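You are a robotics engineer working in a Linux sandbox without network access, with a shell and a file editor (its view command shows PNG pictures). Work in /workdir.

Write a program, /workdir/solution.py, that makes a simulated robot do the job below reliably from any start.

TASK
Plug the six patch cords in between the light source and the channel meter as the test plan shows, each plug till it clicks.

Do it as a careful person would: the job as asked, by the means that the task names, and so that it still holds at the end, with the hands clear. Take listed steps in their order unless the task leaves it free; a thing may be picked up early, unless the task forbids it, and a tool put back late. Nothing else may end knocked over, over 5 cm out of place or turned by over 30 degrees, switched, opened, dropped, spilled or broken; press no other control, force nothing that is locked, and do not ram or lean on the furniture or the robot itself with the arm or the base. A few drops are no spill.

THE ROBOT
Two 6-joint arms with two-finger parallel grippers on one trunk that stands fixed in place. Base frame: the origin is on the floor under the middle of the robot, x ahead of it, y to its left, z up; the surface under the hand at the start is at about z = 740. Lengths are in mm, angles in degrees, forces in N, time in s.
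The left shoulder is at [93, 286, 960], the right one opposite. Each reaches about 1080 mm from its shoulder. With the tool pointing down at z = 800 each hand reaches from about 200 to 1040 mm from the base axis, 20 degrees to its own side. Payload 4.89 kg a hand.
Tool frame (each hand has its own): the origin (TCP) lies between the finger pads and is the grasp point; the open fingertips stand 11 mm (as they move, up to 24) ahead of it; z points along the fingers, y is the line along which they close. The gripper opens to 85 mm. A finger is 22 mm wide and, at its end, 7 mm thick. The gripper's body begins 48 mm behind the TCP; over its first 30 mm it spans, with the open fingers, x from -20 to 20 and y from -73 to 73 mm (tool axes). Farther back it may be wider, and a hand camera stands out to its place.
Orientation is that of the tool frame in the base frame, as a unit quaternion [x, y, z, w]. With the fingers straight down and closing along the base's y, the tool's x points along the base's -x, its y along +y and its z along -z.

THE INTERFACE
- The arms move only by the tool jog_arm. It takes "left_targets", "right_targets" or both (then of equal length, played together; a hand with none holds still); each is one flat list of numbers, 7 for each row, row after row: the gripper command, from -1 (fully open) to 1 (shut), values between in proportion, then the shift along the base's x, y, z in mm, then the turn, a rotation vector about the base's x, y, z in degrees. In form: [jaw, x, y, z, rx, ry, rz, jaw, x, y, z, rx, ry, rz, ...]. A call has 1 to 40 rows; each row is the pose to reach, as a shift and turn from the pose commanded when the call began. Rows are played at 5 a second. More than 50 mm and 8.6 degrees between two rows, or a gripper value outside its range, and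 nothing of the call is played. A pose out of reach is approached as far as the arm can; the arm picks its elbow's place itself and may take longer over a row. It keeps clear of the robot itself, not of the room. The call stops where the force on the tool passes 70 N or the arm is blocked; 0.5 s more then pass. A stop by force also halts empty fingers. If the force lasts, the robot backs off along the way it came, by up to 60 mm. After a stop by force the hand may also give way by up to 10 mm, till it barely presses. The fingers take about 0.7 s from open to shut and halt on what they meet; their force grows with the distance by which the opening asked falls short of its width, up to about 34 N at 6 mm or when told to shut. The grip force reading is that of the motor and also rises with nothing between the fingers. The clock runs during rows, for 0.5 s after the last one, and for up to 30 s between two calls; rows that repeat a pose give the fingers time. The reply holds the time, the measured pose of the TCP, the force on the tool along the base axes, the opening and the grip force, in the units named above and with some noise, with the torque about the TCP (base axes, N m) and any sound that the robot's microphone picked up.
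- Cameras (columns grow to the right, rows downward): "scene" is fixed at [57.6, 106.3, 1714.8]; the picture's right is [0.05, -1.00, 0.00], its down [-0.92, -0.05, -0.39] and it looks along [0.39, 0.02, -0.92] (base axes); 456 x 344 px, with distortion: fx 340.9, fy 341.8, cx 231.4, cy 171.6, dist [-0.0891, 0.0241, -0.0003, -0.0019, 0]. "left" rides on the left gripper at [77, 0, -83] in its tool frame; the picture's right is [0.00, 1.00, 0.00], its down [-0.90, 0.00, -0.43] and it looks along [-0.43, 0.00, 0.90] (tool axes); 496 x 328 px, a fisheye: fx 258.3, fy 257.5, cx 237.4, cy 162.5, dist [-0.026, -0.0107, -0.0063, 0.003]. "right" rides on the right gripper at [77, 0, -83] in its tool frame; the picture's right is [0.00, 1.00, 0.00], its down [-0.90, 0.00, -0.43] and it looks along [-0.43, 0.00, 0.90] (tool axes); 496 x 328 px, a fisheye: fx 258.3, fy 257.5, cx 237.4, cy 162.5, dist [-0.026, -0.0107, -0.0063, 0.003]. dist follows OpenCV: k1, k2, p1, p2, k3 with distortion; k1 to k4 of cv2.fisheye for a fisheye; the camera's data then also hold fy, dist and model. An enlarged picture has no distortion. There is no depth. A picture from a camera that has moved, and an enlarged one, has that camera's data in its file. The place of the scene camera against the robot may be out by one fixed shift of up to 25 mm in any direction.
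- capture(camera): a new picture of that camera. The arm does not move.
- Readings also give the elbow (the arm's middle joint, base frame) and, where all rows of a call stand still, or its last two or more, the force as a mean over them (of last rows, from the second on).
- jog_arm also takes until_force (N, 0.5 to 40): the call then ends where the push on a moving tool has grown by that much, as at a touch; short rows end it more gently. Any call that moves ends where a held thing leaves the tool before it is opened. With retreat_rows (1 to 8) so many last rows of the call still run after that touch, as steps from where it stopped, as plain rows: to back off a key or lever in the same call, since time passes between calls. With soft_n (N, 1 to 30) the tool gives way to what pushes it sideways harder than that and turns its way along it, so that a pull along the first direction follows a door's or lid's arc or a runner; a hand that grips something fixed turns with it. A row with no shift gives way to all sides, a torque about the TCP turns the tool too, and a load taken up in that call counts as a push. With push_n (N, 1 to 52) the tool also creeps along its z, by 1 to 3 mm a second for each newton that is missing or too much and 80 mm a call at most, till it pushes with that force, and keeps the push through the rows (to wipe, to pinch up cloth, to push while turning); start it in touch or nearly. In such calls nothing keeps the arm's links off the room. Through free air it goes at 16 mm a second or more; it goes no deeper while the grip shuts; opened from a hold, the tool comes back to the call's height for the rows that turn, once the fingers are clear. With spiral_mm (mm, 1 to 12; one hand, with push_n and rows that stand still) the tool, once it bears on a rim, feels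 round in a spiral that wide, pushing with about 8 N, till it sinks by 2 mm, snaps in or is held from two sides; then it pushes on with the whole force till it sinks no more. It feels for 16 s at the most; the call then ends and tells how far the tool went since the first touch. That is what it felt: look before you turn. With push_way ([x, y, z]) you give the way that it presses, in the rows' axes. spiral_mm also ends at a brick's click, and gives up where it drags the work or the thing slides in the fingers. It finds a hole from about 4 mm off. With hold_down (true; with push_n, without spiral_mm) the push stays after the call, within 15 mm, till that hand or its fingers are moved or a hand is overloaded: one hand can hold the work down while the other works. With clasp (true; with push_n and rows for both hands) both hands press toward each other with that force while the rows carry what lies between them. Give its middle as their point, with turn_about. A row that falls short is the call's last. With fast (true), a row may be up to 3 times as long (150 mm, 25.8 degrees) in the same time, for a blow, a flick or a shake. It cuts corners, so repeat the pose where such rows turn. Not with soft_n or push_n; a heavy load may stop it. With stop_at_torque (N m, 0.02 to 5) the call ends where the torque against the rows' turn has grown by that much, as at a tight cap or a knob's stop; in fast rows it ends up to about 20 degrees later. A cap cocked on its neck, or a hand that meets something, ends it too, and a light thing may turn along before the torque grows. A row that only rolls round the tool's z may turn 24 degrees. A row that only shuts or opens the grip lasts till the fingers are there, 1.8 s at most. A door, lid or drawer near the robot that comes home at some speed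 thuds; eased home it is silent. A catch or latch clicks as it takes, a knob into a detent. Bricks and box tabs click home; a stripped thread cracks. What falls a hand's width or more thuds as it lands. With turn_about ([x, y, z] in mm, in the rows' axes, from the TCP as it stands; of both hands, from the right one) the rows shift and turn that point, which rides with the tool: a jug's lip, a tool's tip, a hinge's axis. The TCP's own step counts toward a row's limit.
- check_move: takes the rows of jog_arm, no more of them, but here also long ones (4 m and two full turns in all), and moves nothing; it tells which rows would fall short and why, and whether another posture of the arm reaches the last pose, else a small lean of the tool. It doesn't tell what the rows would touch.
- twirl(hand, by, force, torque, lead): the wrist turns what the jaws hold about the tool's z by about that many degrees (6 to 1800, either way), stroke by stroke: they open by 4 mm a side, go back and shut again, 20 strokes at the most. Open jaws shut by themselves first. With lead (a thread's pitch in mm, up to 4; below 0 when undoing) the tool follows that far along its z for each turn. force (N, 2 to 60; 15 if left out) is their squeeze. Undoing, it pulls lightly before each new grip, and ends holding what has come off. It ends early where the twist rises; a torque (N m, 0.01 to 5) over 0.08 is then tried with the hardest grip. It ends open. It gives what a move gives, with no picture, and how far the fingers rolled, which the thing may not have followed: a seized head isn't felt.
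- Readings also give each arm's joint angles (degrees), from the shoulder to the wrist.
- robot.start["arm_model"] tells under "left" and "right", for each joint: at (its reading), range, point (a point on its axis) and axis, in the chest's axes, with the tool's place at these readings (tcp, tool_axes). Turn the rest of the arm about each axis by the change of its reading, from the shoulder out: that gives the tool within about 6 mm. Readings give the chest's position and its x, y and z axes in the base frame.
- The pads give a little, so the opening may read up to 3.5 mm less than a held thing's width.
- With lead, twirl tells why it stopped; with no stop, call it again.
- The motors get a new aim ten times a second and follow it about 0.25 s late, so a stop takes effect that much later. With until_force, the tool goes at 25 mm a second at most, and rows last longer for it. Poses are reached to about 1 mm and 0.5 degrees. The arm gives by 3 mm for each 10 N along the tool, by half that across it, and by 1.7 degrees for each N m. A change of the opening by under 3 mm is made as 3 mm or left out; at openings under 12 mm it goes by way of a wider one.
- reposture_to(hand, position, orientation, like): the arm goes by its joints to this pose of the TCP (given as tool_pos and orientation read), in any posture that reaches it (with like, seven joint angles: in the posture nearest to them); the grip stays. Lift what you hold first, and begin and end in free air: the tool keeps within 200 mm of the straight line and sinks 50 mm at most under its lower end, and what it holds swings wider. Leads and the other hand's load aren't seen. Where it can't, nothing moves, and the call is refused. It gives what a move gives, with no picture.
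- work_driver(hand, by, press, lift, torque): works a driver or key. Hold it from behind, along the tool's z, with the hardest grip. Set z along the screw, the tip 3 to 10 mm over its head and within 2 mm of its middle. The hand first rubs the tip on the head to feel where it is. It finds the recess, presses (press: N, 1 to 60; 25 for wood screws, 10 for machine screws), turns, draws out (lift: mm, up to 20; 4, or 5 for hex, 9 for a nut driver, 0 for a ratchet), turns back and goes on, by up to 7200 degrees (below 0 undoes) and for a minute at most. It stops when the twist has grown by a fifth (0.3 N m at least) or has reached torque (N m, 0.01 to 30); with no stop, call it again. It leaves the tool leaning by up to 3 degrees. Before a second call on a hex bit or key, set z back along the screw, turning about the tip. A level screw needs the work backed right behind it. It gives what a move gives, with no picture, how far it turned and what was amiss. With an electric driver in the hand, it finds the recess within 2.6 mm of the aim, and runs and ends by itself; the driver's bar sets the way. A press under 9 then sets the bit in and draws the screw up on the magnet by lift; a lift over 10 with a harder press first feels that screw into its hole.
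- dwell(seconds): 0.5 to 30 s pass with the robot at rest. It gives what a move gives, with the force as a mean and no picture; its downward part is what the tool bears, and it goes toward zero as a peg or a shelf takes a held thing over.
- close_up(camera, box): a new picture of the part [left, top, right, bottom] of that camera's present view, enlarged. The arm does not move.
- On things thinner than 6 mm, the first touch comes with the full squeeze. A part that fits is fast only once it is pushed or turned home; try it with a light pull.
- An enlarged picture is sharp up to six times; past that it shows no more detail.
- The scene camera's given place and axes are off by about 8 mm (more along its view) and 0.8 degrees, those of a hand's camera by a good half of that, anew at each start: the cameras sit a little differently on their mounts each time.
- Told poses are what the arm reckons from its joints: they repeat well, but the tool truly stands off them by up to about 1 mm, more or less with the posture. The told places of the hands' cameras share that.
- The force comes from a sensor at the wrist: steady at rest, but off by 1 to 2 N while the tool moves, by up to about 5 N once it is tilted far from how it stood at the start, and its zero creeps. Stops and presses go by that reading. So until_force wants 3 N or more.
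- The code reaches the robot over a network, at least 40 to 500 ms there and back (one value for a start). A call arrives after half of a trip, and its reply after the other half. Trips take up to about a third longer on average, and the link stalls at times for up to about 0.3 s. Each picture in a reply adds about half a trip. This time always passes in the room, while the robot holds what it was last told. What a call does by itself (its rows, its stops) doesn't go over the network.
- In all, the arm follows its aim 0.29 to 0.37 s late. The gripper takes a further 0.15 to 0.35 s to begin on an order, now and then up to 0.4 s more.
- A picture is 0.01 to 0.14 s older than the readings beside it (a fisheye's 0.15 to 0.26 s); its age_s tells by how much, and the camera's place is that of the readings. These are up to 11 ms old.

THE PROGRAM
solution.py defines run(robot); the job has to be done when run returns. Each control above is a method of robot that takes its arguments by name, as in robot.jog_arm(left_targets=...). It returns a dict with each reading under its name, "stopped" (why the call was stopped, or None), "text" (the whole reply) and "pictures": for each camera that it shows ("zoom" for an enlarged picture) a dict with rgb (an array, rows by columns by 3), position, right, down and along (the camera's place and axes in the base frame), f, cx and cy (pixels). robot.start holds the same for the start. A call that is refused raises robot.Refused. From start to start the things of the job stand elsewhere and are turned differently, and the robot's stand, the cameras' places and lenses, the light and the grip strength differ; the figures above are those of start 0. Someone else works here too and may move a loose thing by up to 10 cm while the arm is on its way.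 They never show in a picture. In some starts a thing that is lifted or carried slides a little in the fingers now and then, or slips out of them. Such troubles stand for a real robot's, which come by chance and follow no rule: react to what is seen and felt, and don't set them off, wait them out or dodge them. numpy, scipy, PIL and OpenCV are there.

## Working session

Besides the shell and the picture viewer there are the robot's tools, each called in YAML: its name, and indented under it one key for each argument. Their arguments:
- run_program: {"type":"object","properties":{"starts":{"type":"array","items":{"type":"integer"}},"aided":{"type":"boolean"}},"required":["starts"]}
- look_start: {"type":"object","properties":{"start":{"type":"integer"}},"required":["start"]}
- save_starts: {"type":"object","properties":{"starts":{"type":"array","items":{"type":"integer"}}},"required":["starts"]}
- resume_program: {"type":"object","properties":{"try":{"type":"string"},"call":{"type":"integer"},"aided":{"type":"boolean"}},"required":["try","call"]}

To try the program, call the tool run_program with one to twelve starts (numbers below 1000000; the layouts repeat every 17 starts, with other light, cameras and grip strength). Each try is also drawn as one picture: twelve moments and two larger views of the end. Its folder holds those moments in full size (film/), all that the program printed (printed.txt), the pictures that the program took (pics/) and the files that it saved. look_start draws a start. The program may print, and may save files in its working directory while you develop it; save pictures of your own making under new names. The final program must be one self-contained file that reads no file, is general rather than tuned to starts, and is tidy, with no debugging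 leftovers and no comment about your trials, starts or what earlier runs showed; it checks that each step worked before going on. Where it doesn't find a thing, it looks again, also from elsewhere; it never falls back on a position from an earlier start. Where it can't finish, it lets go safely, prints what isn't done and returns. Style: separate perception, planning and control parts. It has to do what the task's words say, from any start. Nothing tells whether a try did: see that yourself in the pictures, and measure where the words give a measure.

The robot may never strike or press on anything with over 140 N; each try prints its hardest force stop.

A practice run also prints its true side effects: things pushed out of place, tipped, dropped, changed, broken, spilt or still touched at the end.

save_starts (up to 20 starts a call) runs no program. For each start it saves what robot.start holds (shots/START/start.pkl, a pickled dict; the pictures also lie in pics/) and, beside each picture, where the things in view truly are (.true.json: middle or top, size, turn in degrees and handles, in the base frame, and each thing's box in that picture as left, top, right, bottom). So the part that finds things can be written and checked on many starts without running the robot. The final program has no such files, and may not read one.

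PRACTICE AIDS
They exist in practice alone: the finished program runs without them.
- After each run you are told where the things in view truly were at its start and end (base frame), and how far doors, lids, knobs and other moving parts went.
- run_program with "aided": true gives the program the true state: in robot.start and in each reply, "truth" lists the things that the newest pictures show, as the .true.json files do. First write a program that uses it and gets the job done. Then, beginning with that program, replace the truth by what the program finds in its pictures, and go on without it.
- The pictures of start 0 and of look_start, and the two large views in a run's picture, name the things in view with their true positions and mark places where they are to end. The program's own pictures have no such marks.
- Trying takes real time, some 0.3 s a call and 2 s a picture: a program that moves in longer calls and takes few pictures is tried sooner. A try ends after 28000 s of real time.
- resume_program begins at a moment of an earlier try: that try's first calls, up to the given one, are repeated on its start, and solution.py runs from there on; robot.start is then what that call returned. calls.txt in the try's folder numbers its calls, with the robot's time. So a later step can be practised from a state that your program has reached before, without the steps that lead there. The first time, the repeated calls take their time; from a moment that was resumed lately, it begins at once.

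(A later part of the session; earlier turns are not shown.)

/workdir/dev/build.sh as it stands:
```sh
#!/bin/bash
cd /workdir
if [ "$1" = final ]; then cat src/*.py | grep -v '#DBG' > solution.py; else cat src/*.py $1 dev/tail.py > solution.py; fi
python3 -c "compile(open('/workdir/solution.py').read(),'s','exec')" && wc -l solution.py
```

```bash
cd /workdir && cat src/p_job.py src/o_hand.py
```

```text
# ----------------------------------------------------------------------------------------------
# Control: the job
# ----------------------------------------------------------------------------------------------
PARKED = {"left": Pose(np.array([420.0, 540.0, 1090.0]), tool_axes(0, 0)),
          "right": Pose(np.array([420.0, -540.0, 1090.0]), tool_axes(0, 0))}
MOST_ROUNDS, MOST_TRIES, MOST_SURVEYS = 36, 9, 4
SEATED_GAP = 2.5


class Job:
    def __init__(self, robot):
        self.robot = robot
        self.arms = {side: Arm(robot, side) for side in PARKED}
        self.arm = self.arms["right"]
        self.scene = Scene()
        self.hold = None
        self.tries = Counter()
        self.troubles = {}
        self.oriented = self.finished = False

    def use(self, arm):
        """Only one arm is over the bench at a time."""
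        if arm is not self.arm:
            self.park()
            self.arm = arm
        return arm

    def park(self):
        arm = self.arm
        arm.travel(PARKED[arm.side], FULL_OPENING)
        require(np.linalg.norm(arm.pose.p - PARKED[arm.side].p) < 80.0, "the arm does not get out of the way")

    def arms_for(self, *points):
        """Both arms, the one first that suits these places; the arm at work keeps on where both do."""
        aside = np.mean([point[1] for point in points]) + (60 if self.arm.side == "left" else -60)
        return [self.arms[side] for side in (("left", "right") if aside > 0 else ("right", "left"))]

    def attempt(self, subject, step, *arguments):
        """Do a step; after a setback, note it and get the hand clear. Returns whether the step worked."""
        try:
            step(*arguments)
            return True
        except (Setback, self.robot.Refused) as trouble:
            dbg("SETBACK", trouble)  #DBG
            self.troubles[subject] = str(trouble)
            self.recover()
            return False

    def recover(self):
        """Put down what the hand holds and get it clear."""
        arm, hold, self.hold = self.arm, self.hold, None
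        if hold is not None and arm.opening > PLUG_THICKNESS - 1.0:
            put_away(arm, self.scene, hold, self.tries[hold.plug.colour])
        elif arm.is_low or hold is not None:
            let_go(arm)

    def survey(self):
        """Find the instruments. The first time, calibrate both cameras on them and read the test plan."""
        scene, labels = self.scene, [None, None]
        scene.panels = find_panels(self.use(self.arms["left"]))
        if scene.plan:
            return self.check_panels()
        for index, arm in enumerate(self.arms.values()):
            scene.panels[index], labels[index] = study_panel(self.use(arm), scene.panels[index])
        scene.plan = read_card(self.arm, scene.middle, labels)

    def check_panels(self):
        for index, panel in enumerate(self.scene.panels):
            look_at_panel(self.use(self.arms_for(panel.p)[0]), self.scene, index)

    def hindrance(self, plug, socket):
        """What speaks against doing this plug now. One that is hemmed in is freed first, while there is room."""
        grips = insertion_grips(self.scene, plug)
        hemmed_in = abs(plug.pose.yaw) < MOST_YAW and not (grips and grips[0].skew == 0)
        crowded = bool(grips) and grips[0].crowded
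        other_arm = self.arms_for(plug.middle, self.scene.seat(socket).p)[0] is not self.arm
        tries = self.tries[plug.colour]
        urgency = 8.0 if hemmed_in else 2.0 if tries and self.scene.anchor(plug.colour) else 0.0
        return (1.2 * crowded + 6 * max(0.8 - plug.score, 0) + 0.1 * other_arm
                - urgency * (tries < 3) + 0.7 * max(tries - 2, 0) + 100 * (tries >= MOST_TRIES))

    def open_colours(self):
        return [colour for colour in HUES if self.scene.waiting(colour) and self.tries[colour] < MOST_TRIES]

    def advance(self):
        """Plug in one plug, or bring one to where it can be taken."""
        look_over_bench(self.arm, self.scene)
        plug, socket = choose_task(self.scene, self.hindrance)
        if plug is not None and plug.colour in self.open_colours():
            colour = plug.colour
        else:
            plug, colour = None, min(self.open_colours(), key=self.tries.__getitem__)
        self.tries[colour] += 1
        dbg("=====", colour, socket, "try", self.tries[colour])  #DBG
        if plug is None:
            self.attempt(colour, self.search, colour)
        elif not self.attempt(colour, self.connect, plug, socket):
            self.check_panels()

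    def search(self, colour):
        """A plug that is not seen on the bench may stick in a socket; else its cord leads to it."""
        if self.tries[colour] % 2 == 0 or not self.inspect():
            self.draw_out(colour, None)

    def find_grip(self, arms, plug, socket):
        """The best grip that one of the arms reaches, that arm, and whether it serves to plug the plug in."""
        scene = self.scene
        for arm, grip in itertools.product(arms, insertion_grips(scene, plug)):
            home = scene.seat(socket) @ squared(grip.pose.inverse @ plug.pose).inverse
            if self.use(arm).reaches(grip.pose.at_height(CLEAR_Z), grip.pose, grip.hover, home.shifted(UP * CARRY_RISE), home):
                return grip, arm, True
        for arm, grip in itertools.product(arms, shifting_grips(scene, plug)):
            if self.use(arm).reaches(grip.pose.at_height(CLEAR_Z), grip.pose):
                return grip, arm, False
        return None, None, False

    def connect(self, plug, socket):
        scene, attempt = self.scene, self.tries[plug.colour] - 1
        grip, arm, _ = self.find_grip(self.arms_for(plug.middle, scene.seat(socket).p), plug, socket)
        if grip is None or attempt % 3 == 2 and plug.cluttered:
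            return self.draw_out(plug.colour, plug)
        view, seen = look_from_above(arm, scene, plug)
        seen = look_from_behind(arm, scene, view, seen, grip.pose.shifted(seen.middle - plug.middle + UP * HOVER_HEIGHT))
        scene.loose = scene.others(plug)
        grip, _, serves = self.find_grip([arm], seen, socket)
        if grip is None:
            return self.draw_out(seen.colour, seen)
        clutter = clutter_layer(view, seen, view.clear_of(scene.cases(), 2), 1.5)
        hold = self.hold = close_on(arm, seen, grip, plan_approach(scene, view, clutter, seen, grip, attempt))
        view = work_free(arm, hold, is_crossed(view, clutter, seen))
        if serves and not hold.on_edge:
            if view is not None:
                measure_hold(arm, hold, view)
            insert(arm, scene, hold, socket)
            self.leave_in(socket)
        else:
            lay_down(arm, scene, hold, attempt)
            self.hold = None

    def leave_in(self, socket):
        self.hold = None
        self.scene.plugged.add(socket)
        self.tries[self.scene.plan[socket]] = 0
        self.scene.pinched.clear()
        let_go(self.arm)

    def draw_out(self, colour, plug):
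        """Draw a plug that is hemmed in, covered or out of sight into the open by its cord."""
        drags = plan_drags(self.scene, colour, plug) or plan_drags(self.scene, colour, None)
        for grip, shift in drags[:12]:
            for arm in self.arms_for(grip.pose.p):
                if self.use(arm).reaches(grip.pose.at_height(CLEAR_Z), grip.pose, grip.pose.shifted(shift + UP * 12)):
                    dbg("drag", arm.side, grip.pose.p, euler(grip.pose), shift)  #DBG
                    self.scene.mistaken.clear()
                    self.scene.pinched.append(grip.pose.p)
                    return drag(arm, grip, shift)
        self.scene.mistaken += [plug] if plug else []
        raise Setback("the plug can be taken neither by its body nor by its cord")

    def press_home(self, socket, gap):
        """Grip a plug that sticks in its socket without being fast, and push it in till it clicks."""
        arm, scene, seat = self.arm, self.scene, self.scene.seat(socket)
        plug = Plug(scene.plan[socket], seat.nudged([-gap, 0, 0]), 1.0)
        grip = Grip(grip_at(plug.middle, tool_axes(seat.yaw, TILTS[0]), depth=2.0), WORK_OPENING)
        arm.travel(grip.hover, grip.opening)
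        hold = self.hold = close_on(arm, plug, grip, [])
        if not push_in(arm, hold, seat):
            draw_back(arm, hold, seat)
            insert(arm, scene, hold, socket)
        self.leave_in(socket)

    def inspect(self):
        """Look at every socket and press home what is not fast. Returns whether anything was amiss."""
        scene, amiss = self.scene, False
        for index, panel in enumerate(scene.panels):
            arm = self.use(self.arms_for(panel.p)[0])
            gaps = look_at_seats(arm, scene, index, SEATED_GAP)
            dbg("inspect", index, {s[1]: g and round(float(g), 1) for s, g in gaps.items()})  #DBG
            for socket, gap in gaps.items():
                sits = gap is not None and gap < SEATED_GAP
                if (not sits) if socket in scene.plugged else gap is not None:
                    amiss = True
                    scene.plugged.discard(socket)
                    if gap is not None:
                        self.attempt(scene.plan[socket], self.press_home, socket, gap)
        return amiss

    def finish(self):
        self.finished = not self.inspect()

    def work(self):
        """Go on step by step. After a setback that is not one plug's, the bench is surveyed anew."""
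        for _ in range(MOST_ROUNDS):
            step = self.survey if not self.oriented else self.advance if self.open_colours() else self.finish
            self.oriented = self.attempt("bench", step)
            self.tries["bench"] += not self.oriented
            if self.finished or self.tries["bench"] >= MOST_SURVEYS:
                break
        self.attempt("bench", self.park)

    def report(self):
        scene = self.scene
        if not scene.plan:
            print(f"Not done: no cord is plugged in, since {self.troubles['bench']}.")
        for socket in sorted(set(scene.plan) - scene.plugged):
            colour = scene.plan[socket]
            print(f"Not done: the {colour} cord is not in socket {socket[1] + 1} from the left on the "
                  f"{('left', 'right')[socket[0]]} instrument; {self.troubles.get(colour, 'it was not got to')}.")
        if scene.plan and len(scene.plugged) == len(scene.plan):
            print("All six cords are plugged in as the test plan shows.")


def run(robot):
    job = Job(robot)
    try:
        job.work()
    except Stuck as trouble:
        print(f"Stopped with the fingers open, since {trouble}.")
    job.report()
# ----------------------------------------------------------------------------------------------
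# Control: handling plugs
# ----------------------------------------------------------------------------------------------
PLUG_WIDTH, PLUG_THICKNESS = 2 * BODY_HALF[0], 2 * BODY_HALF[1]
CARRY_RISE, LANE, STAND_OFF = 55.0, 70.0, 12.0
TAUT_Z = SOCKET_Z + CORD_LENGTH / 2 + 30.0
# The stages of a push: the gap aimed at (the arm gives), the force allowed, and the gap due for going on.
PUSHES = [(6.0, 9.0, 9.7), (-6.0, 23.0, 6.0), (-9.5, 31.0, 0.0)]
IN_HAND = grid([-48, 30], [-8, 8], [-5, 8])


@dataclass
class Hold:
    """A plug between the fingers: how it lay, and its pose in tool axes."""
    plug: Plug
    pose: Pose
    on_edge: bool
    tethered: bool = False

    def tool(self, plug_pose):
        """The tool pose that brings the plug to a pose."""
        return plug_pose @ self.pose.inverse

    def gap(self, tool, seat):
        """How far the plug stands out of a seat with the tool at that pose."""
        return -(seat.inverse @ tool @ self.pose).p[0]


def squared(pose):
    """A plug's pose in tool axes once the pads have centred and squared it."""
    along = pose.R[:, 0] * [1, 0, 1] / np.hypot(pose.R[0, 0], pose.R[2, 0])
    across = np.array([0.0, -np.sign(along[0]), 0.0])
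    return Pose(pose(PLUG_MIDDLE) * [1, 0, 1], np.column_stack([along, across, np.cross(along, across)])).nudged(-PLUG_MIDDLE)


def close_on(arm, plug, grip, route):
    """Come in along a route and shut the fingers on a plug; higher up, if they catch a cord beside it."""
    dbg("route", len(route), [(np.round((plug.pose.inverse @ pose.nudged([0, 0, FINGER_REACH])).p - PLUG_MIDDLE).tolist(), o) for pose, o in route[1:2]], "grip", euler(grip.pose), grip.opening)  #DBG
    for pose, opening in route:
        if opening != arm.jaw:
            arm.grip(opening)
        arm.feel(pose)
        require(np.linalg.norm(arm.pose.p - pose.p) < 8.0, "something is in the fingers' way")
    if arm.aim.p[2] > grip.pose.p[2] + 14:
        arm.feel(grip.pose.shifted(UP * 13), rest=1)
    arm.feel(grip.pose, limit=5.0, step=3.0, rest=2)
    for _ in range(2):
        miss = arm.pose.p - grip.pose.p
        dbg("down", miss, arm.force, bool(arm.stopped))  #DBG
        require(miss[2] < 6.5 and np.hypot(*miss[:2]) < 3.5, "the fingers do not get down beside the plug")
        arm.grip(0.0)
        dbg("closed", arm.opening)  #DBG
        if min(abs(arm.opening - size) for size in (PLUG_WIDTH, PLUG_THICKNESS)) < 0.9:
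            return Hold(plug, squared(arm.pose.inverse @ plug.pose), arm.opening < PLUG_THICKNESS + 0.9)
        require(arm.opening > PLUG_THICKNESS, "the fingers missed the plug")
        arm.grip(grip.opening)
        arm.move(arm.aim.shifted(UP * 3.3), rest=1)
    raise Setback("the plug is not gripped cleanly")


def work_free(arm, hold, crossed):
    """Draw a gripped plug back till its tips are out from under other cords. Returns a clear view of it, or None."""
    back = -heading((arm.pose @ hold.pose).yaw)
    arm.move(arm.aim.shifted(UP * 5), rest=1)
    for shift in (24.0, 14.0) if crossed else (0.0, 24.0):
        if shift:
            arm.feel(arm.aim.shifted(back * shift), limit=5.0, rest=1)
        view = arm.look((arm.pose @ hold.pose)(IN_HAND))
        dbg("free", shift, cord_over(view, hold.plug.colour, arm.pose @ hold.pose))  #DBG
        if not cord_over(view, hold.plug.colour, arm.pose @ hold.pose):
            return view
    return None


def shed_cords(arm):
    """Tip the held plug tail down and then nose down, so that cords which hang on it slide off."""
    dbg("shed")  #DBG
    level = arm.aim
    for twist in (-35.0, 55.0):
        arm.feel(level.nudged(twist=[0, twist, 0], pivot=[0, 0, FINGER_REACH]), rest=3)
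    arm.feel(level, rest=1)


def measure_hold(arm, hold, view):
    """Measure how a plug sits in the fingers. One that lay flat also tells by how much a picture alone errs."""
    guesses = [(arm.pose @ hold.pose).nudged([x, 0, 0]) for x in (0, -4, 4, -8, 8)]
    as_it_lay, _ = best_fit([view], hold.plug.colour, guesses, [3, 2, 0, 0, 0, 0.5], held=True)
    pictured, share = fit_held(view, hold.plug.colour, as_it_lay)
    require(share > 0.3, "the plug is not seen in the fingers")
    error = pictured.inverse @ as_it_lay
    dbg("gripped", (guesses[0].inverse @ as_it_lay).p, share, "err", error.p, euler(error))  #DBG
    if hold.plug.lies_flat and share > 0.6 and abs(error(PLUG_MIDDLE)[2]) < 1.2 and abs(error.pitch) < 3.0:
        arm.sight_error = error
    hold.pose = arm.pose.inverse @ pictured @ arm.sight_error


def check_hold(arm, hold, view):
    """Follow a plug that has slid in the fingers. Returns whether it had."""
    before = arm.pose @ hold.pose @ arm.sight_error.inverse
    now, share = fit_held(view, hold.plug.colour, before)
    marks = grid([BOOT_END, 0, TIP_LENGTH], [0], [0])
    slide = np.abs(view.project(now(marks)) - view.project(before(marks)))[:, 1] * view.mm_per_pixel(now(marks))
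    dbg("inhand", (before.inverse @ now).p, euler(before.inverse @ now), share, "slide", slide)  #DBG
    require(share > 0.3, "the plug is not seen in the fingers")
    if slide.max() > 0.45:
        hold.pose = arm.pose.inverse @ now @ arm.sight_error
    return slide.max() > 0.45


def carry(arm, scene, hold, target):
    """Carry a plug over the cords to a tool pose, by a lane before the panels where cords on its tail have slack."""
    z = max(target.p[2], SOCKET_Z + 60.0)
    risen = arm.aim.at_height(max(arm.aim.p[2] + 12.0, SOCKET_Z + 40.0))
    lane = risen.shifted([scene.room(risen.p) - LANE, 0, 0]).at_height(z)
    onward = [target.shifted([min(scene.room(target.p) - LANE, 0.0), 0, 0]).at_height(z), target.at_height(z), target]
    done = arm.feel(risen, lane, *onward, step=12.0, rest=1)
    if not done and arm.opening > PLUG_THICKNESS - 1.0:
        dbg("held back", arm.pose.p, arm.force, arm.sounds)  #DBG
        arm.feel(lane, step=12.0)
        shed_cords(arm)
        done = arm.feel(*onward, limit=8.0, step=12.0, rest=1)
    dbg("carried", arm.opening, arm.force, arm.sounds, arm.stopped)  #DBG
    require(arm.opening > PLUG_THICKNESS - 1.0, "the plug has slipped out")
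    hold.tethered = not done
    require(done, "the cord holds the plug back")


def before_socket(scene, hold, socket, gap, rise=0.0):
    """The tool pose that has the plug's tips `gap` in front of its socket."""
    return hold.tool(scene.seat(socket).nudged([-TIP_LENGTH - gap, 0, rise]))


def bring_to(arm, scene, hold, socket):
    """Carry a plug to just before its socket, wherever the instrument now stands. Returns a view of both."""
    for _ in range(3):
        carry(arm, scene, hold, before_socket(scene, hold, socket, STAND_OFF + 2, CARRY_RISE))
        if locate_panel(arm, scene, socket[0], [(arm.pose @ hold.pose)(PLUG_HULL)]) < 7.0:
            return stand_before(arm, scene, hold, socket)
    raise Setback("the instrument does not stay in its place")


def stand_before(arm, scene, hold, socket):
    require(arm.feel(before_socket(scene, hold, socket, STAND_OFF), rest=2), "something lies in front of the socket")
    require(abs(arm.opening - PLUG_WIDTH) < 1.0, "the plug has slipped out")
    return arm.look((arm.pose @ hold.pose)(IN_HAND))


def line_up(arm, scene, hold, socket, view):
    """Set the plug in line with its socket, by a picture that shows both."""
    for _ in range(3):
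        slid = check_hold(arm, hold, view)
        home = before_socket(scene, hold, socket, -TIP_LENGTH)
        fingertips = (scene.seat(socket).inverse @ home)([-FINGER_HALF_WIDTH, 0, FINGER_REACH])
        require(abs(home.pitch + 17) < 17 and fingertips[0] < -0.5, "the plug has slid too far in the fingers")
        if not slid:
            break
        view = stand_before(arm, scene, hold, socket)
    panel = scene.panels[socket[0]]
    hiding = [(arm.pose @ hold.pose)(PLUG_HULL), *scene.seated()]
    seen, share = refine_panel([view], panel, [0, 2, 2, 0, 0, 0], hiding, (1.2, 0.6), [socket[1]])
    dbg("socket", (panel.inverse @ seen).p, share)  #DBG
    require(share > 0.25, "the socket is not seen in front of the plug")
    scene.panels[socket[0]] = seen.at_height(SOCKET_Z)
    ready = before_socket(scene, hold, socket, 2.0, rise=0.2)
    require(arm.feel(ready, step=4.0, rest=2), "something lies in front of the socket")
    arm.settle(ready)


def push_in(arm, hold, seat):
    """Push a lined-up plug in till it clicks: gently into the mouth, then home in one steady movement."""
    way, idle = seat.R[:, 0], arm.force
    arm.heard("snap")
    dbg("start", (seat.inverse @ arm.pose @ hold.pose).p, euler(seat.inverse @ arm.pose @ hold.pose))  #DBG
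    for aim_gap, limit, due_gap in PUSHES:
        spare = max(limit + (arm.force - idle) @ way, 3.0)
        arm.feel(arm.aim.shifted(way * max(hold.gap(arm.aim, seat) - aim_gap, 0.0)), limit=spare, step=1.2, rest=2)
        dbg("  push", (seat.inverse @ arm.pose @ hold.pose).p, (arm.force - idle) @ seat.R, arm.sounds, bool(arm.stopped))  #DBG
        clicked = arm.heard("snap")
        if clicked or hold.gap(arm.pose, seat) > due_gap:
            break
    arm.move(arm.aim.shifted(way * min((arm.pose.p - arm.aim.p) @ way, 0.0)), rest=1)
    return clicked


def feel_for_socket(arm, hold, seat):
    """Find the opening by touch, and put the miss down to how the plug sits in the fingers."""
    arm.move(rest=6, push_n=8, spiral_mm=3, push_way=[float(v) for v in seat.R[:, 0]])
    tip = (seat.inverse @ arm.pose @ hold.pose)([TIP_LENGTH, 0, 0])
    dbg("spiral", tip, arm.stopped)  #DBG
    if tip[0] > 3.0:
        hold.pose = hold.pose.nudged(-np.clip(tip * [0, 1, 1], -2.5, 2.5))


def draw_back(arm, hold, seat):
    """Draw a plug that has not clicked straight out of its socket."""
    arm.move(arm.aim.shifted(-seat.R[:, 0] * max(TIP_LENGTH + STAND_OFF - hold.gap(arm.pose, seat), 0.0)), step=1.2, rest=1)


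def insert(arm, scene, hold, socket):
    """Bring a held plug to its socket and plug it in; where it sticks, draw it back and line it up anew."""
    for attempt in range(4):
        view = bring_to(arm, scene, hold, socket)
        if cord_over(view, hold.plug.colour, arm.pose @ hold.pose):
            origin = hold.plug.middle - [max(110.0 - scene.room(hold.plug.middle), 30.0), 0, 0]
            carry(arm, scene, hold, Pose(origin, arm.aim.R).at_height(arm.aim.p[2] + CARRY_RISE))
            shed_cords(arm)
            view = bring_to(arm, scene, hold, socket)
        line_up(arm, scene, hold, socket, view)
        seat = scene.seat(socket)
        if push_in(arm, hold, seat):
            return
        if attempt and hold.gap(arm.pose, seat) > TIP_LENGTH - 2.0:
            feel_for_socket(arm, hold, seat)
        draw_back(arm, hold, seat)
    raise Setback("the plug did not click")


def let_go(arm):
    """Open the fingers a little and feel the way up, to where any cord that hung on them would have come taut.

    They lean back on the way, so that it slides off. Where it holds, they yield to its pull and lean round in turn.
    """
    arm.grip(WORK_OPENING)
    idle, yaw = arm.force, arm.aim.yaw + 180
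    arm.feel(arm.aim.shifted(UP * 25 - arm.aim.R[:, 2] * [20, 20, 0]), limit=10.0)
    for aside in (0, 0, 90, -90, 180, 0, 90, -90):
        clear = arm.aim.at_height(max(arm.aim.p[2] + 30.0, CLEAR_Z))
        top = leaning(clear, tool_axes(yaw, -10.0)).at_height(max(clear.p[2], TAUT_Z))
        arm.feel(clear, top, limit=5.5, step=15.0, rest=1)
        dbg("risen", arm.pose.p, arm.force - idle, bool(arm.stopped))  #DBG
        if arm.stopped:
            pull = arm.force - idle
            bearing = np.degrees(np.arctan2(pull[1], pull[0]))
            slack = arm.aim.shifted(heading(bearing) * 30).at_height(max(arm.aim.p[2] - 30, min(arm.aim.p[2], CLEAR_Z)))
            dbg("hooked", bearing)  #DBG
            arm.feel(slack, leaning(slack, tool_axes(bearing + aside, 35.0) @ turn("z", bearing + aside - yaw)))
        elif arm.is_low:
            # The arm is folded too tightly to rise with its tool leaning.
            arm.feel(leaning(arm.aim, tool_axes(yaw, 0.0)))
        else:
            return
    raise Stuck("a cord is caught on the hand")


def set_down(arm):
    """Lower what the fingers hold till something bears it, and let go."""
    lowest = arm.aim(hand_points(WORK_OPENING))[:, 2].min()
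    arm.feel(arm.aim.shifted(-UP * max(lowest - BENCH_Z - 0.5, 0.0)), limit=4.0, step=3.0)
    let_go(arm)


def lay_down(arm, scene, hold, attempt):
    """Lay the held plug down in the open. One on its edge is rolled past its balance, to fall flat."""
    rolls = np.array([45.0, -45.0]) * (-1) ** attempt if hold.on_edge else [0.0]
    for tool in plan_landings(scene, hold.plug, hold.pose, rolls):
        if arm.reaches(tool.at_height(CLEAR_Z), tool):
            dbg("lay", (tool @ hold.pose)(PLUG_MIDDLE), euler(tool @ hold.pose))  #DBG
            carry(arm, scene, hold, tool.shifted(UP * 20))
            return set_down(arm)
    raise Setback("there is no room to lay the plug down")


def put_away(arm, scene, hold, attempt):
    """After a setback, lay a held plug down in the open, or about where it lay if its cord does not let it go far."""
    plug = arm.pose @ hold.pose
    if plug.p[2] > BENCH_Z + 25:
        arm.feel(arm.aim.shifted([min(scene.room(plug.p) - 60.0, 0.0), 0, 0]), limit=20.0, step=3.0)
        with suppress(Setback):
            if not hold.tethered:
                return lay_down(arm, scene, hold, attempt)
        origin = hold.tool(hold.plug.pose).at_height(arm.aim.p[2])
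        arm.feel(origin.shifted([min(scene.room(origin.p) - 100.0, 0.0), 0, 0]))
    set_down(arm)


def drag(arm, grip, shift):
    """Pinch a cord where it lies and draw it along, with its plug in tow."""
    arm.travel(grip.hover, grip.opening)
    require(arm.feel(grip.pose.shifted(UP * 10)), "something is in the fingers' way")
    arm.feel(grip.pose, limit=4.0, step=1.5)
    arm.move(arm.aim.at_height(arm.pose.p[2] + 0.6), jaw=0.0, rest=3)
    dbg("pinched", arm.opening, arm.pose.p - grip.pose.p, arm.force)  #DBG
    lifted = arm.aim.shifted(UP * 12)
    arm.feel(lifted, lifted.shifted(shift), limit=5.0)
    arm.feel(arm.aim.at_height(grip.pose.p[2] + 5), limit=4.0)
    let_go(arm)
```

resume_program:
  try: "019_start49"
  call: 338

```text
start 49: the program ran to its end; ended at 1193 s after 176 calls; force stops 0; side effects: none; picture: runs/020_start49/film.png
truly, at the start (base frame, mm): orange patch cord middle [316.0, 233.0, 742.0]; orange plug middle [453.0, 253.0, 745.0], turned -92.0 degrees; orange plug middle [451.0, 205.0, 745.0], turned -92.0 degrees; blue patch cord middle [357.0, 114.0, 743.0]; blue plug middle [487.0, 159.0, 745.0], turned -81.0 degrees; blue plug middle [495.0, 112.0, 745.0], turned -82.0 degrees; teal patch cord middle [362.0, 72.0, 742.0]; teal plug middle [500.0, 69.0, 745.0], turned -101.0 degrees; teal plug middle [490.0, 22.0, 745.0], turned -102.0 degrees; green patch cord middle [294.0, -65.0, 743.0]; green plug middle [423.0, -19.0, 745.0], turned -83.0 degrees; green plug middle [433.0, -66.0, 746.0], turned -83.0 degrees; purple patch cord middle [342.0, -85.0, 743.0]; purple plug middle [476.0, -116.0, 745.0], turned -113.0 degrees; purple plug middle [458.0, -161.0, 745.0], turned -112.0 degrees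; yellow patch cord middle [323.0, -288.0, 742.0]
truly, at the end (base frame, mm): orange patch cord middle [434.0, 13.0, 765.0]; orange plug middle [521.0, -152.0, 785.0], turned -99.0 degrees; orange plug middle [534.0, 158.0, 785.0], turned -90.0 degrees; blue patch cord middle [466.0, -16.0, 770.0]; blue plug middle [516.0, -188.0, 785.0], turned -99.0 degrees; blue plug middle [534.0, 50.0, 785.0], turned -90.0 degrees; teal patch cord middle [466.0, 47.0, 774.0]; teal plug middle [534.0, 230.0, 785.0], turned -89.0 degrees; teal plug middle [526.0, -117.0, 785.0], turned -99.0 degrees; green patch cord middle [413.0, -16.0, 755.0]; green plug middle [534.0, 86.0, 785.0], turned -90.0 degrees; green plug middle [531.0, -82.0, 785.0], turned -98.0 degrees; purple patch cord middle [432.0, -50.0, 759.0]; purple plug middle [534.0, 122.0, 785.0], turned -89.0 degrees; purple plug middle [511.0, -224.0, 785.0], turned -99.0 degrees; yellow patch cord middle [418.0, 65.0, 771.0]
All six cords are plugged in as the test plan shows.
real 587 s, in calls 570 s
```

View /workdir/runs/020_start49/film.png

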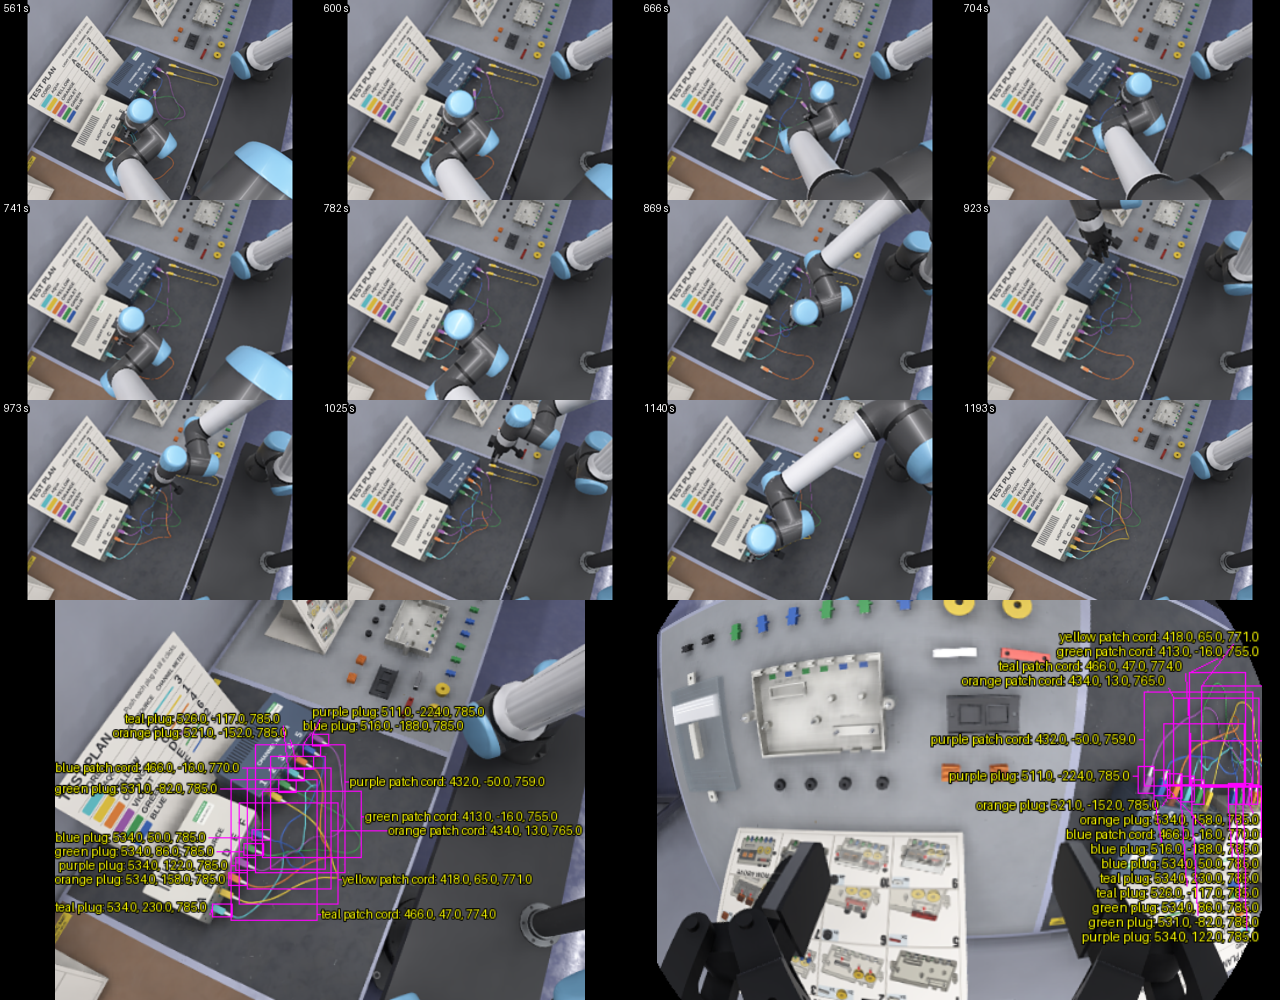

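```bash
cd /workdir && python3 dev/brief.py 020_start49 | head -60; dev/build.sh; wc -l solution.py
```

```text
## 020_start49

   6 aqu3 t1 @12(419,68,-77 z7 p-0 r85 s0.7) route5 closed10.70 back24 LAY
  35 aqu3 t2 @42(433,-15,-3 z9 p-1 r-38 s0.8) back24 | 7.2/4N -0.6/16N*
  69 ora4 t1 @75(452,253,-3) | 7.4/4N -0.5/15N*
 102 yel1 t1 @108(454,-248,7) | 6.9/3N -1.1/12N*
 132 yelB t1 @138(460,-295,1) | 7.1/3N -0.9/13N*
166 inspect 0 {0: -1.7, 1: -0.4, 2: -0.2, 3: -0.6, 4: -1.8, 5: -0.2}
175 inspect 1 {0: -0.3, 1: 0.0, 2: -0.1, 3: -0.2, 4: 0.1, 5: 0.0}
1936 solution.py
1936 solution.py
```

run_program:
  starts: [64,66,60,61,51,52,54,55]

```text
start 64: the program ran to its end; ended at 1422 s after 641 calls; force stops 0; side effects: none; picture: runs/021_start64/film.png
truly, at the start (base frame, mm): orange patch cord middle [401.0, 277.0, 743.0]; orange plug middle [506.0, 366.0, 746.0], turned -60.0 degrees; orange plug middle [530.0, 324.0, 746.0], turned -60.0 degrees; blue patch cord middle [408.0, 319.0, 742.0]; blue plug middle [536.0, 267.0, 745.0], turned -122.0 degrees; blue plug middle [511.0, 227.0, 745.0], turned -121.0 degrees; teal patch cord middle [407.0, 101.0, 742.0]; teal plug middle [530.0, 165.0, 745.0], turned -72.0 degrees; teal plug middle [543.0, 119.0, 745.0], turned -77.0 degrees; green patch cord middle [395.0, 48.0, 742.0]; green plug middle [531.0, 71.0, 745.0], turned -87.0 degrees; green plug middle [532.0, 24.0, 745.0], turned -91.0 degrees; purple patch cord middle [329.0, -87.0, 743.0]; purple plug middle [433.0, 4.0, 745.0], turned -59.0 degrees; purple plug middle [457.0, -37.0, 745.0], turned -59.0 degrees; yellow patch cord middle [335.0, -163.0, 742.0]
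truly, at the end (base frame, mm): orange patch cord middle [501.0, 101.0, 768.0]; orange plug middle [594.0, -45.0, 785.0], turned -93.0 degrees; orange plug middle [583.0, 257.0, 785.0], turned -88.0 degrees; blue patch cord middle [493.0, 66.0, 763.0]; blue plug middle [593.0, -81.0, 785.0], turned -93.0 degrees; blue plug middle [584.0, 150.0, 785.0], turned -91.0 degrees; teal patch cord middle [488.0, 166.0, 767.0]; teal plug middle [584.0, 329.0, 785.0], turned -87.0 degrees; teal plug middle [517.0, 115.0, 751.0], turned -62.0 degrees; green patch cord middle [475.0, 80.0, 754.0]; green plug middle [584.0, 185.0, 785.0], turned -89.0 degrees; green plug middle [596.0, 27.0, 785.0], turned -92.0 degrees; purple patch cord middle [502.0, 57.0, 773.0]; purple plug middle [584.0, 222.0, 785.0], turned -89.0 degrees; purple plug middle [592.0, -117.0, 785.0], turned -92.0 degrees; yellow patch cord middle [485.0, 158.0, 767.0]
Not done: the aqua cord is not in socket 3 from the left on the right instrument; the cord holds the plug back.
real 2334 s, in calls 2233 s

start 66: the program ran to its end; ended at 1043 s after 446 calls; force stops 0; side effects: none; picture: runs/021_start66/film.png
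truly, at the start (base frame, mm): orange patch cord middle [316.0, 233.0, 742.0]; orange plug middle [453.0, 253.0, 745.0], turned -92.0 degrees; orange plug middle [451.0, 205.0, 745.0], turned -92.0 degrees; blue patch cord middle [357.0, 114.0, 743.0]; blue plug middle [487.0, 159.0, 745.0], turned -81.0 degrees; blue plug middle [495.0, 112.0, 745.0], turned -82.0 degrees; teal patch cord middle [362.0, 72.0, 742.0]; teal plug middle [500.0, 69.0, 745.0], turned -101.0 degrees; teal plug middle [490.0, 22.0, 745.0], turned -102.0 degrees; green patch cord middle [294.0, -65.0, 743.0]; green plug middle [423.0, -19.0, 745.0], turned -83.0 degrees; green plug middle [433.0, -66.0, 746.0], turned -83.0 degrees; purple patch cord middle [342.0, -85.0, 743.0]; purple plug middle [476.0, -116.0, 745.0], turned -113.0 degrees; purple plug middle [458.0, -161.0, 745.0], turned -112.0 degrees; yellow patch cord middle [323.0, -288.0, 742.0]
truly, at the end (base frame, mm): orange patch cord middle [431.0, 14.0, 767.0]; orange plug middle [521.0, -153.0, 785.0], turned -98.0 degrees; orange plug middle [534.0, 158.0, 785.0], turned -90.0 degrees; blue patch cord middle [454.0, -15.0, 766.0]; blue plug middle [516.0, -188.0, 785.0], turned -100.0 degrees; blue plug middle [534.0, 50.0, 785.0], turned -89.0 degrees; teal patch cord middle [445.0, 51.0, 764.0]; teal plug middle [534.0, 229.0, 785.0], turned -87.0 degrees; teal plug middle [526.0, -117.0, 785.0], turned -99.0 degrees; green patch cord middle [410.0, 10.0, 755.0]; green plug middle [534.0, 86.0, 785.0], turned -90.0 degrees; green plug middle [531.0, -81.0, 785.0], turned -99.0 degrees; purple patch cord middle [432.0, -48.0, 761.0]; purple plug middle [534.0, 122.0, 785.0], turned -89.0 degrees; purple plug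 middle [511.0, -224.0, 785.0], turned -99.0 degrees; yellow patch cord middle [419.0, 62.0, 769.0]
All six cords are plugged in as the test plan shows.
real 1382 s, in calls 1322 s

start 60: the program ran to its end; ended at 1061 s after 511 calls; force stops 0; side effects: none; picture: runs/021_start60/film.png
truly, at the start (base frame, mm): orange patch cord middle [463.0, 320.0, 742.0]; orange plug middle [599.0, 343.0, 745.0], turned -90.0 degrees; orange plug middle [599.0, 295.0, 745.0], turned -90.0 degrees; blue patch cord middle [353.0, 189.0, 742.0]; blue plug middle [483.0, 236.0, 745.0], turned -80.0 degrees; blue plug middle [491.0, 189.0, 745.0], turned -80.0 degrees; teal patch cord middle [356.0, 57.0, 742.0]; teal plug middle [493.0, 74.0, 745.0], turned -93.0 degrees; teal plug middle [491.0, 26.0, 745.0], turned -93.0 degrees; green patch cord middle [323.0, -12.0, 742.0]; green plug middle [461.0, -11.0, 745.0], turned -99.0 degrees; green plug middle [453.0, -58.0, 745.0], turned -99.0 degrees; purple patch cord middle [297.0, -172.0, 743.0]; purple plug middle [420.0, -114.0, 745.0], turned -70.0 degrees; purple plug middle [430.0, -154.0, 745.0], turned -93.0 degrees; yellow patch cord middle [326.0, -212.0, 742.0]
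truly, at the end (base frame, mm): orange patch cord middle [431.0, 10.0, 768.0]; orange plug middle [520.0, -148.0, 785.0], turned -96.0 degrees; orange plug middle [530.0, 159.0, 785.0], turned -89.0 degrees; blue patch cord middle [422.0, -22.0, 763.0]; blue plug middle [517.0, -183.0, 785.0], turned -96.0 degrees; blue plug middle [533.0, 50.0, 785.0], turned -89.0 degrees; teal patch cord middle [436.0, 58.0, 757.0]; teal plug middle [529.0, 230.0, 785.0], turned -89.0 degrees; teal plug middle [524.0, -111.0, 785.0], turned -97.0 degrees; green patch cord middle [404.0, 11.0, 755.0]; green plug middle [532.0, 86.0, 785.0], turned -88.0 degrees; green plug middle [528.0, -76.0, 785.0], turned -96.0 degrees; purple patch cord middle [429.0, -42.0, 764.0]; purple plug middle [531.0, 122.0, 785.0], turned -88.0 degrees; purple plug middle [513.0, -219.0, 785.0], turned -97.0 degrees; yellow patch cord middle [426.0, 47.0, 761.0]
All six cords are plugged in as the test plan shows.
real 1458 s, in calls 1376 s

start 61: the program ran to its end; ended at 1147 s after 516 calls; force stops 0; side effects: none; picture: runs/021_start61/film.png
truly, at the start (base frame, mm): orange patch cord middle [476.0, 302.0, 742.0]; orange plug middle [607.0, 344.0, 745.0], turned -82.0 degrees; orange plug middle [614.0, 297.0, 745.0], turned -82.0 degrees; blue patch cord middle [369.0, 231.0, 742.0]; blue plug middle [507.0, 233.0, 745.0], turned -99.0 degrees; blue plug middle [499.0, 186.0, 745.0], turned -99.0 degrees; teal patch cord middle [384.0, 31.0, 742.0]; teal plug middle [502.0, 102.0, 745.0], turned -70.0 degrees; teal plug middle [519.0, 57.0, 745.0], turned -68.0 degrees; green patch cord middle [276.0, -20.0, 742.0]; green plug middle [414.0, -21.0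, 746.0], turned -97.0 degrees; green plug middle [405.0, -67.0, 745.0], turned -101.0 degrees; purple patch cord middle [293.0, -136.0, 743.0]; purple plug middle [432.0, -113.0, 745.0], turned -86.0 degrees; purple plug middle [424.0, -159.0, 745.0], turned -98.0 degrees; yellow patch cord middle [306.0, -193.0, 742.0]
truly, at the end (base frame, mm): orange patch cord middle [437.0, 26.0, 767.0]; orange plug middle [523.0, -143.0, 785.0], turned -101.0 degrees; orange plug middle [550.0, 158.0, 785.0], turned -90.0 degrees; blue patch cord middle [424.0, -29.0, 765.0]; blue plug middle [517.0, -179.0, 785.0], turned -99.0 degrees; blue plug middle [550.0, 51.0, 785.0], turned -90.0 degrees; teal patch cord middle [445.0, 59.0, 760.0]; teal plug middle [551.0, 230.0, 785.0], turned -89.0 degrees; teal plug middle [529.0, -108.0, 785.0], turned -100.0 degrees; green patch cord middle [419.0, 28.0, 754.0]; green plug middle [550.0, 86.0, 785.0], turned -90.0 degrees; green plug middle [535.0, -72.0, 785.0], turned -100.0 degrees; purple patch cord middle [434.0, -37.0, 760.0]; purple plug middle [550.0, 122.0, 785.0], turned -90.0 degrees; purple plug middle [511.0, -214.0, 785.0], turned -101.0 degrees; yellow patch cord middle [444.0, 83.0, 765.0]
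All six cords are plugged in as the test plan shows.
real 1545 s, in calls 1463 s

start 51: the program ran to its end; ended at 1056 s after 476 calls; force stops 0; side effects: none; picture: runs/021_start51/film.png
truly, at the start (base frame, mm): orange patch cord middle [318.0, 304.0, 742.0]; orange plug middle [455.0, 322.0, 745.0], turned -93.0 degrees; orange plug middle [452.0, 274.0, 745.0], turned -93.0 degrees; blue patch cord middle [347.0, 202.0, 742.0]; blue plug middle [484.0, 220.0, 745.0], turned -93.0 degrees; blue plug middle [481.0, 172.0, 745.0], turned -93.0 degrees; teal patch cord middle [306.0, 76.0, 742.0]; teal plug middle [433.0, 129.0, 745.0], turned -77.0 degrees; teal plug middle [444.0, 82.0, 745.0], turned -77.0 degrees; green patch cord middle [315.0, -65.0, 742.0]; green plug middle [421.0, 22.0, 745.0], turned -67.0 degrees; green plug middle [446.0, -20.0, 745.0], turned -62.0 degrees; purple patch cord middle [329.0, -77.0, 743.0]; purple plug middle [467.0, -68.0, 745.0], turned -98.0 degrees; purple plug middle [461.0, -117.0, 745.0], turned -95.0 degrees; yellow patch cord middle [333.0, -243.0, 742.0]
truly, at the end (base frame, mm): orange patch cord middle [426.0, 66.0, 764.0]; orange plug middle [517.0, -95.0, 785.0], turned -92.0 degrees; orange plug middle [527.0, 207.0, 785.0], turned -89.0 degrees; blue patch cord middle [430.0, 19.0, 760.0]; blue plug middle [516.0, -131.0, 785.0], turned -93.0 degrees; blue plug middle [528.0, 99.0, 785.0], turned -90.0 degrees; teal patch cord middle [439.0, 110.0, 764.0]; teal plug middle [526.0, 278.0, 785.0], turned -88.0 degrees; teal plug middle [518.0, -59.0, 785.0], turned -92.0 degrees; green patch cord middle [423.0, 48.0, 759.0]; green plug middle [528.0, 134.0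, 785.0], turned -89.0 degrees; green plug middle [519.0, -23.0, 785.0], turned -92.0 degrees; purple patch cord middle [437.0, 7.0, 762.0]; purple plug middle [528.0, 170.0, 785.0], turned -89.0 degrees; purple plug middle [515.0, -167.0, 785.0], turned -91.0 degrees; yellow patch cord middle [402.0, 121.0, 761.0]
All six cords are plugged in as the test plan shows.
real 1469 s, in calls 1406 s

start 52: the program ran to its end; ended at 1012 s after 472 calls; force stops 0; side effects: none; picture: runs/021_start52/film.png
truly, at the start (base frame, mm): orange patch cord middle [326.0, 319.0, 742.0]; orange plug middle [463.0, 301.0, 745.0], turned -108.0 degrees; orange plug middle [448.0, 255.0, 745.0], turned -108.0 degrees; blue patch cord middle [347.0, 215.0, 742.0]; blue plug middle [483.0, 193.0, 745.0], turned -108.0 degrees; blue plug middle [467.0, 148.0, 745.0], turned -113.0 degrees; teal patch cord middle [369.0, 134.0, 742.0]; teal plug middle [500.0, 90.0, 745.0], turned -120.0 degrees; teal plug middle [477.0, 47.0, 745.0], turned -120.0 degrees; green patch cord middle [344.0, -90.0, 742.0]; green plug middle [461.0, -16.0, 745.0], turned -69.0 degrees; green plug middle [477.0, -61.0, 745.0], turned -70.0 degrees; purple patch cord middle [339.0, -133.0, 743.0]; purple plug middle [476.0, -110.0, 745.0], turned -89.0 degrees; purple plug middle [473.0, -157.0, 745.0], turned -92.0 degrees; yellow patch cord middle [343.0, -223.0, 742.0]
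truly, at the end (base frame, mm): orange patch cord middle [440.0, 17.0, 769.0]; orange plug middle [535.0, -142.0, 785.0], turned -97.0 degrees; orange plug middle [530.0, 163.0, 785.0], turned -90.0 degrees; blue patch cord middle [425.0, -50.0, 763.0]; blue plug middle [531.0, -177.0, 785.0], turned -98.0 degrees; blue plug middle [530.0, 55.0, 785.0], turned -90.0 degrees; teal patch cord middle [440.0, 67.0, 761.0]; teal plug middle [531.0, 235.0, 785.0], turned -90.0 degrees; teal plug middle [540.0, -106.0, 785.0], turned -97.0 degrees; green patch cord middle [417.0, -9.0, 758.0]; green plug middle [530.0, 91.0, 785.0], turned -89.0 degrees; green plug middle [544.0, -70.0, 785.0], turned -97.0 degrees; purple patch cord middle [431.0, -40.0, 762.0]; purple plug middle [530.0, 127.0, 785.0], turned -90.0 degrees; purple plug middle [527.0, -213.0, 785.0], turned -97.0 degrees; yellow patch cord middle [424.0, 68.0, 769.0]
All six cords are plugged in as the test plan shows.
real 1447 s, in calls 1380 s

start 54: the program ran to its end; ended at 944 s after 457 calls; force stops 0; side effects: none; picture: runs/021_start54/film.png
truly, at the start (base frame, mm): orange patch cord middle [354.0, 334.0, 742.0]; orange plug middle [482.0, 384.0, 745.0], turned -78.0 degrees; orange plug middle [492.0, 337.0, 745.0], turned -78.0 degrees; blue patch cord middle [356.0, 261.0, 743.0]; blue plug middle [489.0, 228.0, 745.0], turned -111.0 degrees; blue plug middle [472.0, 184.0, 745.0], turned -112.0 degrees; teal patch cord middle [359.0, 76.0, 744.0]; teal plug middle [482.0, 132.0, 745.0], turned -79.0 degrees; teal plug middle [498.0, 87.0, 745.0], turned -77.0 degrees; green patch cord middle [364.0, 44.0, 742.0]; green plug middle [499.0, 43.0,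 745.0], turned -93.0 degrees; green plug middle [495.0, -5.0, 745.0], turned -102.0 degrees; purple patch cord middle [334.0, -34.0, 742.0]; purple plug middle [469.0, -61.0, 745.0], turned -111.0 degrees; purple plug middle [452.0, -106.0, 745.0], turned -111.0 degrees; yellow patch cord middle [262.0, -240.0, 742.0]
truly, at the end (base frame, mm): orange patch cord middle [445.0, 49.0, 769.0]; orange plug middle [541.0, -106.0, 785.0], turned -88.0 degrees; orange plug middle [534.0, 208.0, 785.0], turned -89.0 degrees; blue patch cord middle [444.0, -19.0, 764.0]; blue plug middle [543.0, -142.0, 785.0], turned -87.0 degrees; blue plug middle [534.0, 100.0, 785.0], turned -89.0 degrees; teal patch cord middle [452.0, 87.0, 761.0]; teal plug middle [534.0, 280.0, 785.0], turned -89.0 degrees; teal plug middle [539.0, -70.0, 785.0], turned -87.0 degrees; green patch cord middle [415.0, 40.0, 754.0]; green plug middle [534.0, 136.0, 785.0], turned -90.0 degrees; green plug middle [537.0, -34.0, 785.0], turned -87.0 degrees; purple patch cord middle [448.0, -8.0, 762.0]; purple plug middle [534.0, 172.0, 785.0], turned -90.0 degrees; purple plug middle [545.0, -178.0, 785.0], turned -87.0 degrees; yellow patch cord middle [420.0, 109.0, 768.0]
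All six cords are plugged in as the test plan shows.
real 1326 s, in calls 1266 s

start 55: the program ran to its end; ended at 920 s after 454 calls; force stops 0; side effects: none; picture: runs/021_start55/film.png
truly, at the start (base frame, mm): orange patch cord middle [324.0, 267.0, 742.0]; orange plug middle [461.0, 275.0, 745.0], turned -97.0 degrees; orange plug middle [456.0, 228.0, 745.0], turned -97.0 degrees; blue patch cord middle [343.0, 92.0, 743.0]; blue plug middle [451.0, 178.0, 745.0], turned -60.0 degrees; blue plug middle [473.0, 137.0, 745.0], turned -64.0 degrees; teal patch cord middle [344.0, 25.0, 743.0]; teal plug middle [476.0, 61.0, 745.0], turned -84.0 degrees; teal plug middle [481.0, 14.0, 745.0], turned -87.0 degrees; green patch cord middle [331.0, -17.0, 743.0]; green plug middle [466.0, -25.0, 745.0], turned -97.0 degrees; green plug middle [460.0, -72.0, 745.0], turned -104.0 degrees; purple patch cord middle [325.0, -132.0, 742.0]; purple plug middle [462.0, -122.0, 745.0], turned -96.0 degrees; purple plug middle [458.0, -170.0, 745.0], turned -96.0 degrees; yellow patch cord middle [265.0, -258.0, 742.0]
truly, at the end (base frame, mm): orange patch cord middle [416.0, 2.0, 772.0]; orange plug middle [512.0, -155.0, 785.0], turned -92.0 degrees; orange plug middle [511.0, 156.0, 785.0], turned -90.0 degrees; blue patch cord middle [425.0, -64.0, 765.0]; blue plug middle [510.0, -191.0, 785.0], turned -92.0 degrees; blue plug middle [511.0, 48.0, 785.0], turned -90.0 degrees; teal patch cord middle [417.0, 48.0, 760.0]; teal plug middle [510.0, 227.0, 785.0], turned -88.0 degrees; teal plug middle [513.0, -119.0, 785.0], turned -92.0 degrees; green patch cord middle [388.0, -6.0, 754.0]; green plug middle [511.0, 83.0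, 785.0], turned -89.0 degrees; green plug middle [514.0, -83.0, 785.0], turned -92.0 degrees; purple patch cord middle [421.0, -58.0, 760.0]; purple plug middle [511.0, 120.0, 785.0], turned -89.0 degrees; purple plug middle [509.0, -227.0, 785.0], turned -92.0 degrees; yellow patch cord middle [410.0, 68.0, 762.0]
All six cords are plugged in as the test plan shows.
real 1359 s, in calls 1300 s
```

```bash
cd /workdir && python3 dev/brief.py 021_start64 | cut -c1-260
```

```text
## 021_start64

  41 gre2 t1 @47(532,24,-1) | 8.3/6N -1.0/14N*
  75 oraC t1 @82(530,325,31) | 7.4/5N -0.9/15N*
 108 aquA t1 @114(530,167,18) | 7.0/4N -1.0/16N*
 140 greE t1 @146(531,72,-3) | 7.9/4N -1.0/14N*
 172 aqu3 t1 DRAG
 191 aqu3 t2 @197(427,180,-47 z7 p1 r-1 s0.8) route4 short7 !the fingers do not get
 218 bluF t1 @224(511,227,-31) | 6.8/4N -0.5/16N*
 250 ora4 t1 @256(505,367,30) | 7.4/6N -0.7/15N*
 283 vio6 t1 @290(458,-37,31) | 7.4/4N -1.1/16N*
 316 vioD t1 @323(433,6,32) | 7.3/3N -1.9/12N*
 350 blu5 t1 @356(538,268,7) route4 | 8.1/6N -1.0/16N*
 386 aqu3 t3 DRAG
 406 yel1 t1 @412(468,-125,6) | 7.3/2N -0.8/14N*
 438 aqu3 t4 @444(474,117,128 z13 p-21 r-64 s0.2) !is not where it was se
 457 aqu3 t5 !no plug is seen there
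 476 yelB t1 @482(473,-173,3) | 7.2/5N -1.2/16N*
 511 aqu3 t6 DRAG
 529 aqu3 t7 @535(478,125,128 z3 p3 r24 s0.4) route4 back24 back14 !the cord holds back
 571 aqu3 t8 @577(483,131,142 z14 p19 r20 s0.7) route5 back24 back14 LAY
 602 aqu3 t9 @608(444,208,78 z11 p7 r-49 s0.7) closed17.70 short4 closed11.50 LAY
632 inspect 0 {0: 0.3, 1: -0.5, 2: 0.3, 3: -0.1, 4: -1.9, 5: -0.3}
640 inspect 1 {0: 0.2, 1: -0.0, 2: None, 3: -0.3, 4: -0.1, 5: -0.2}
```

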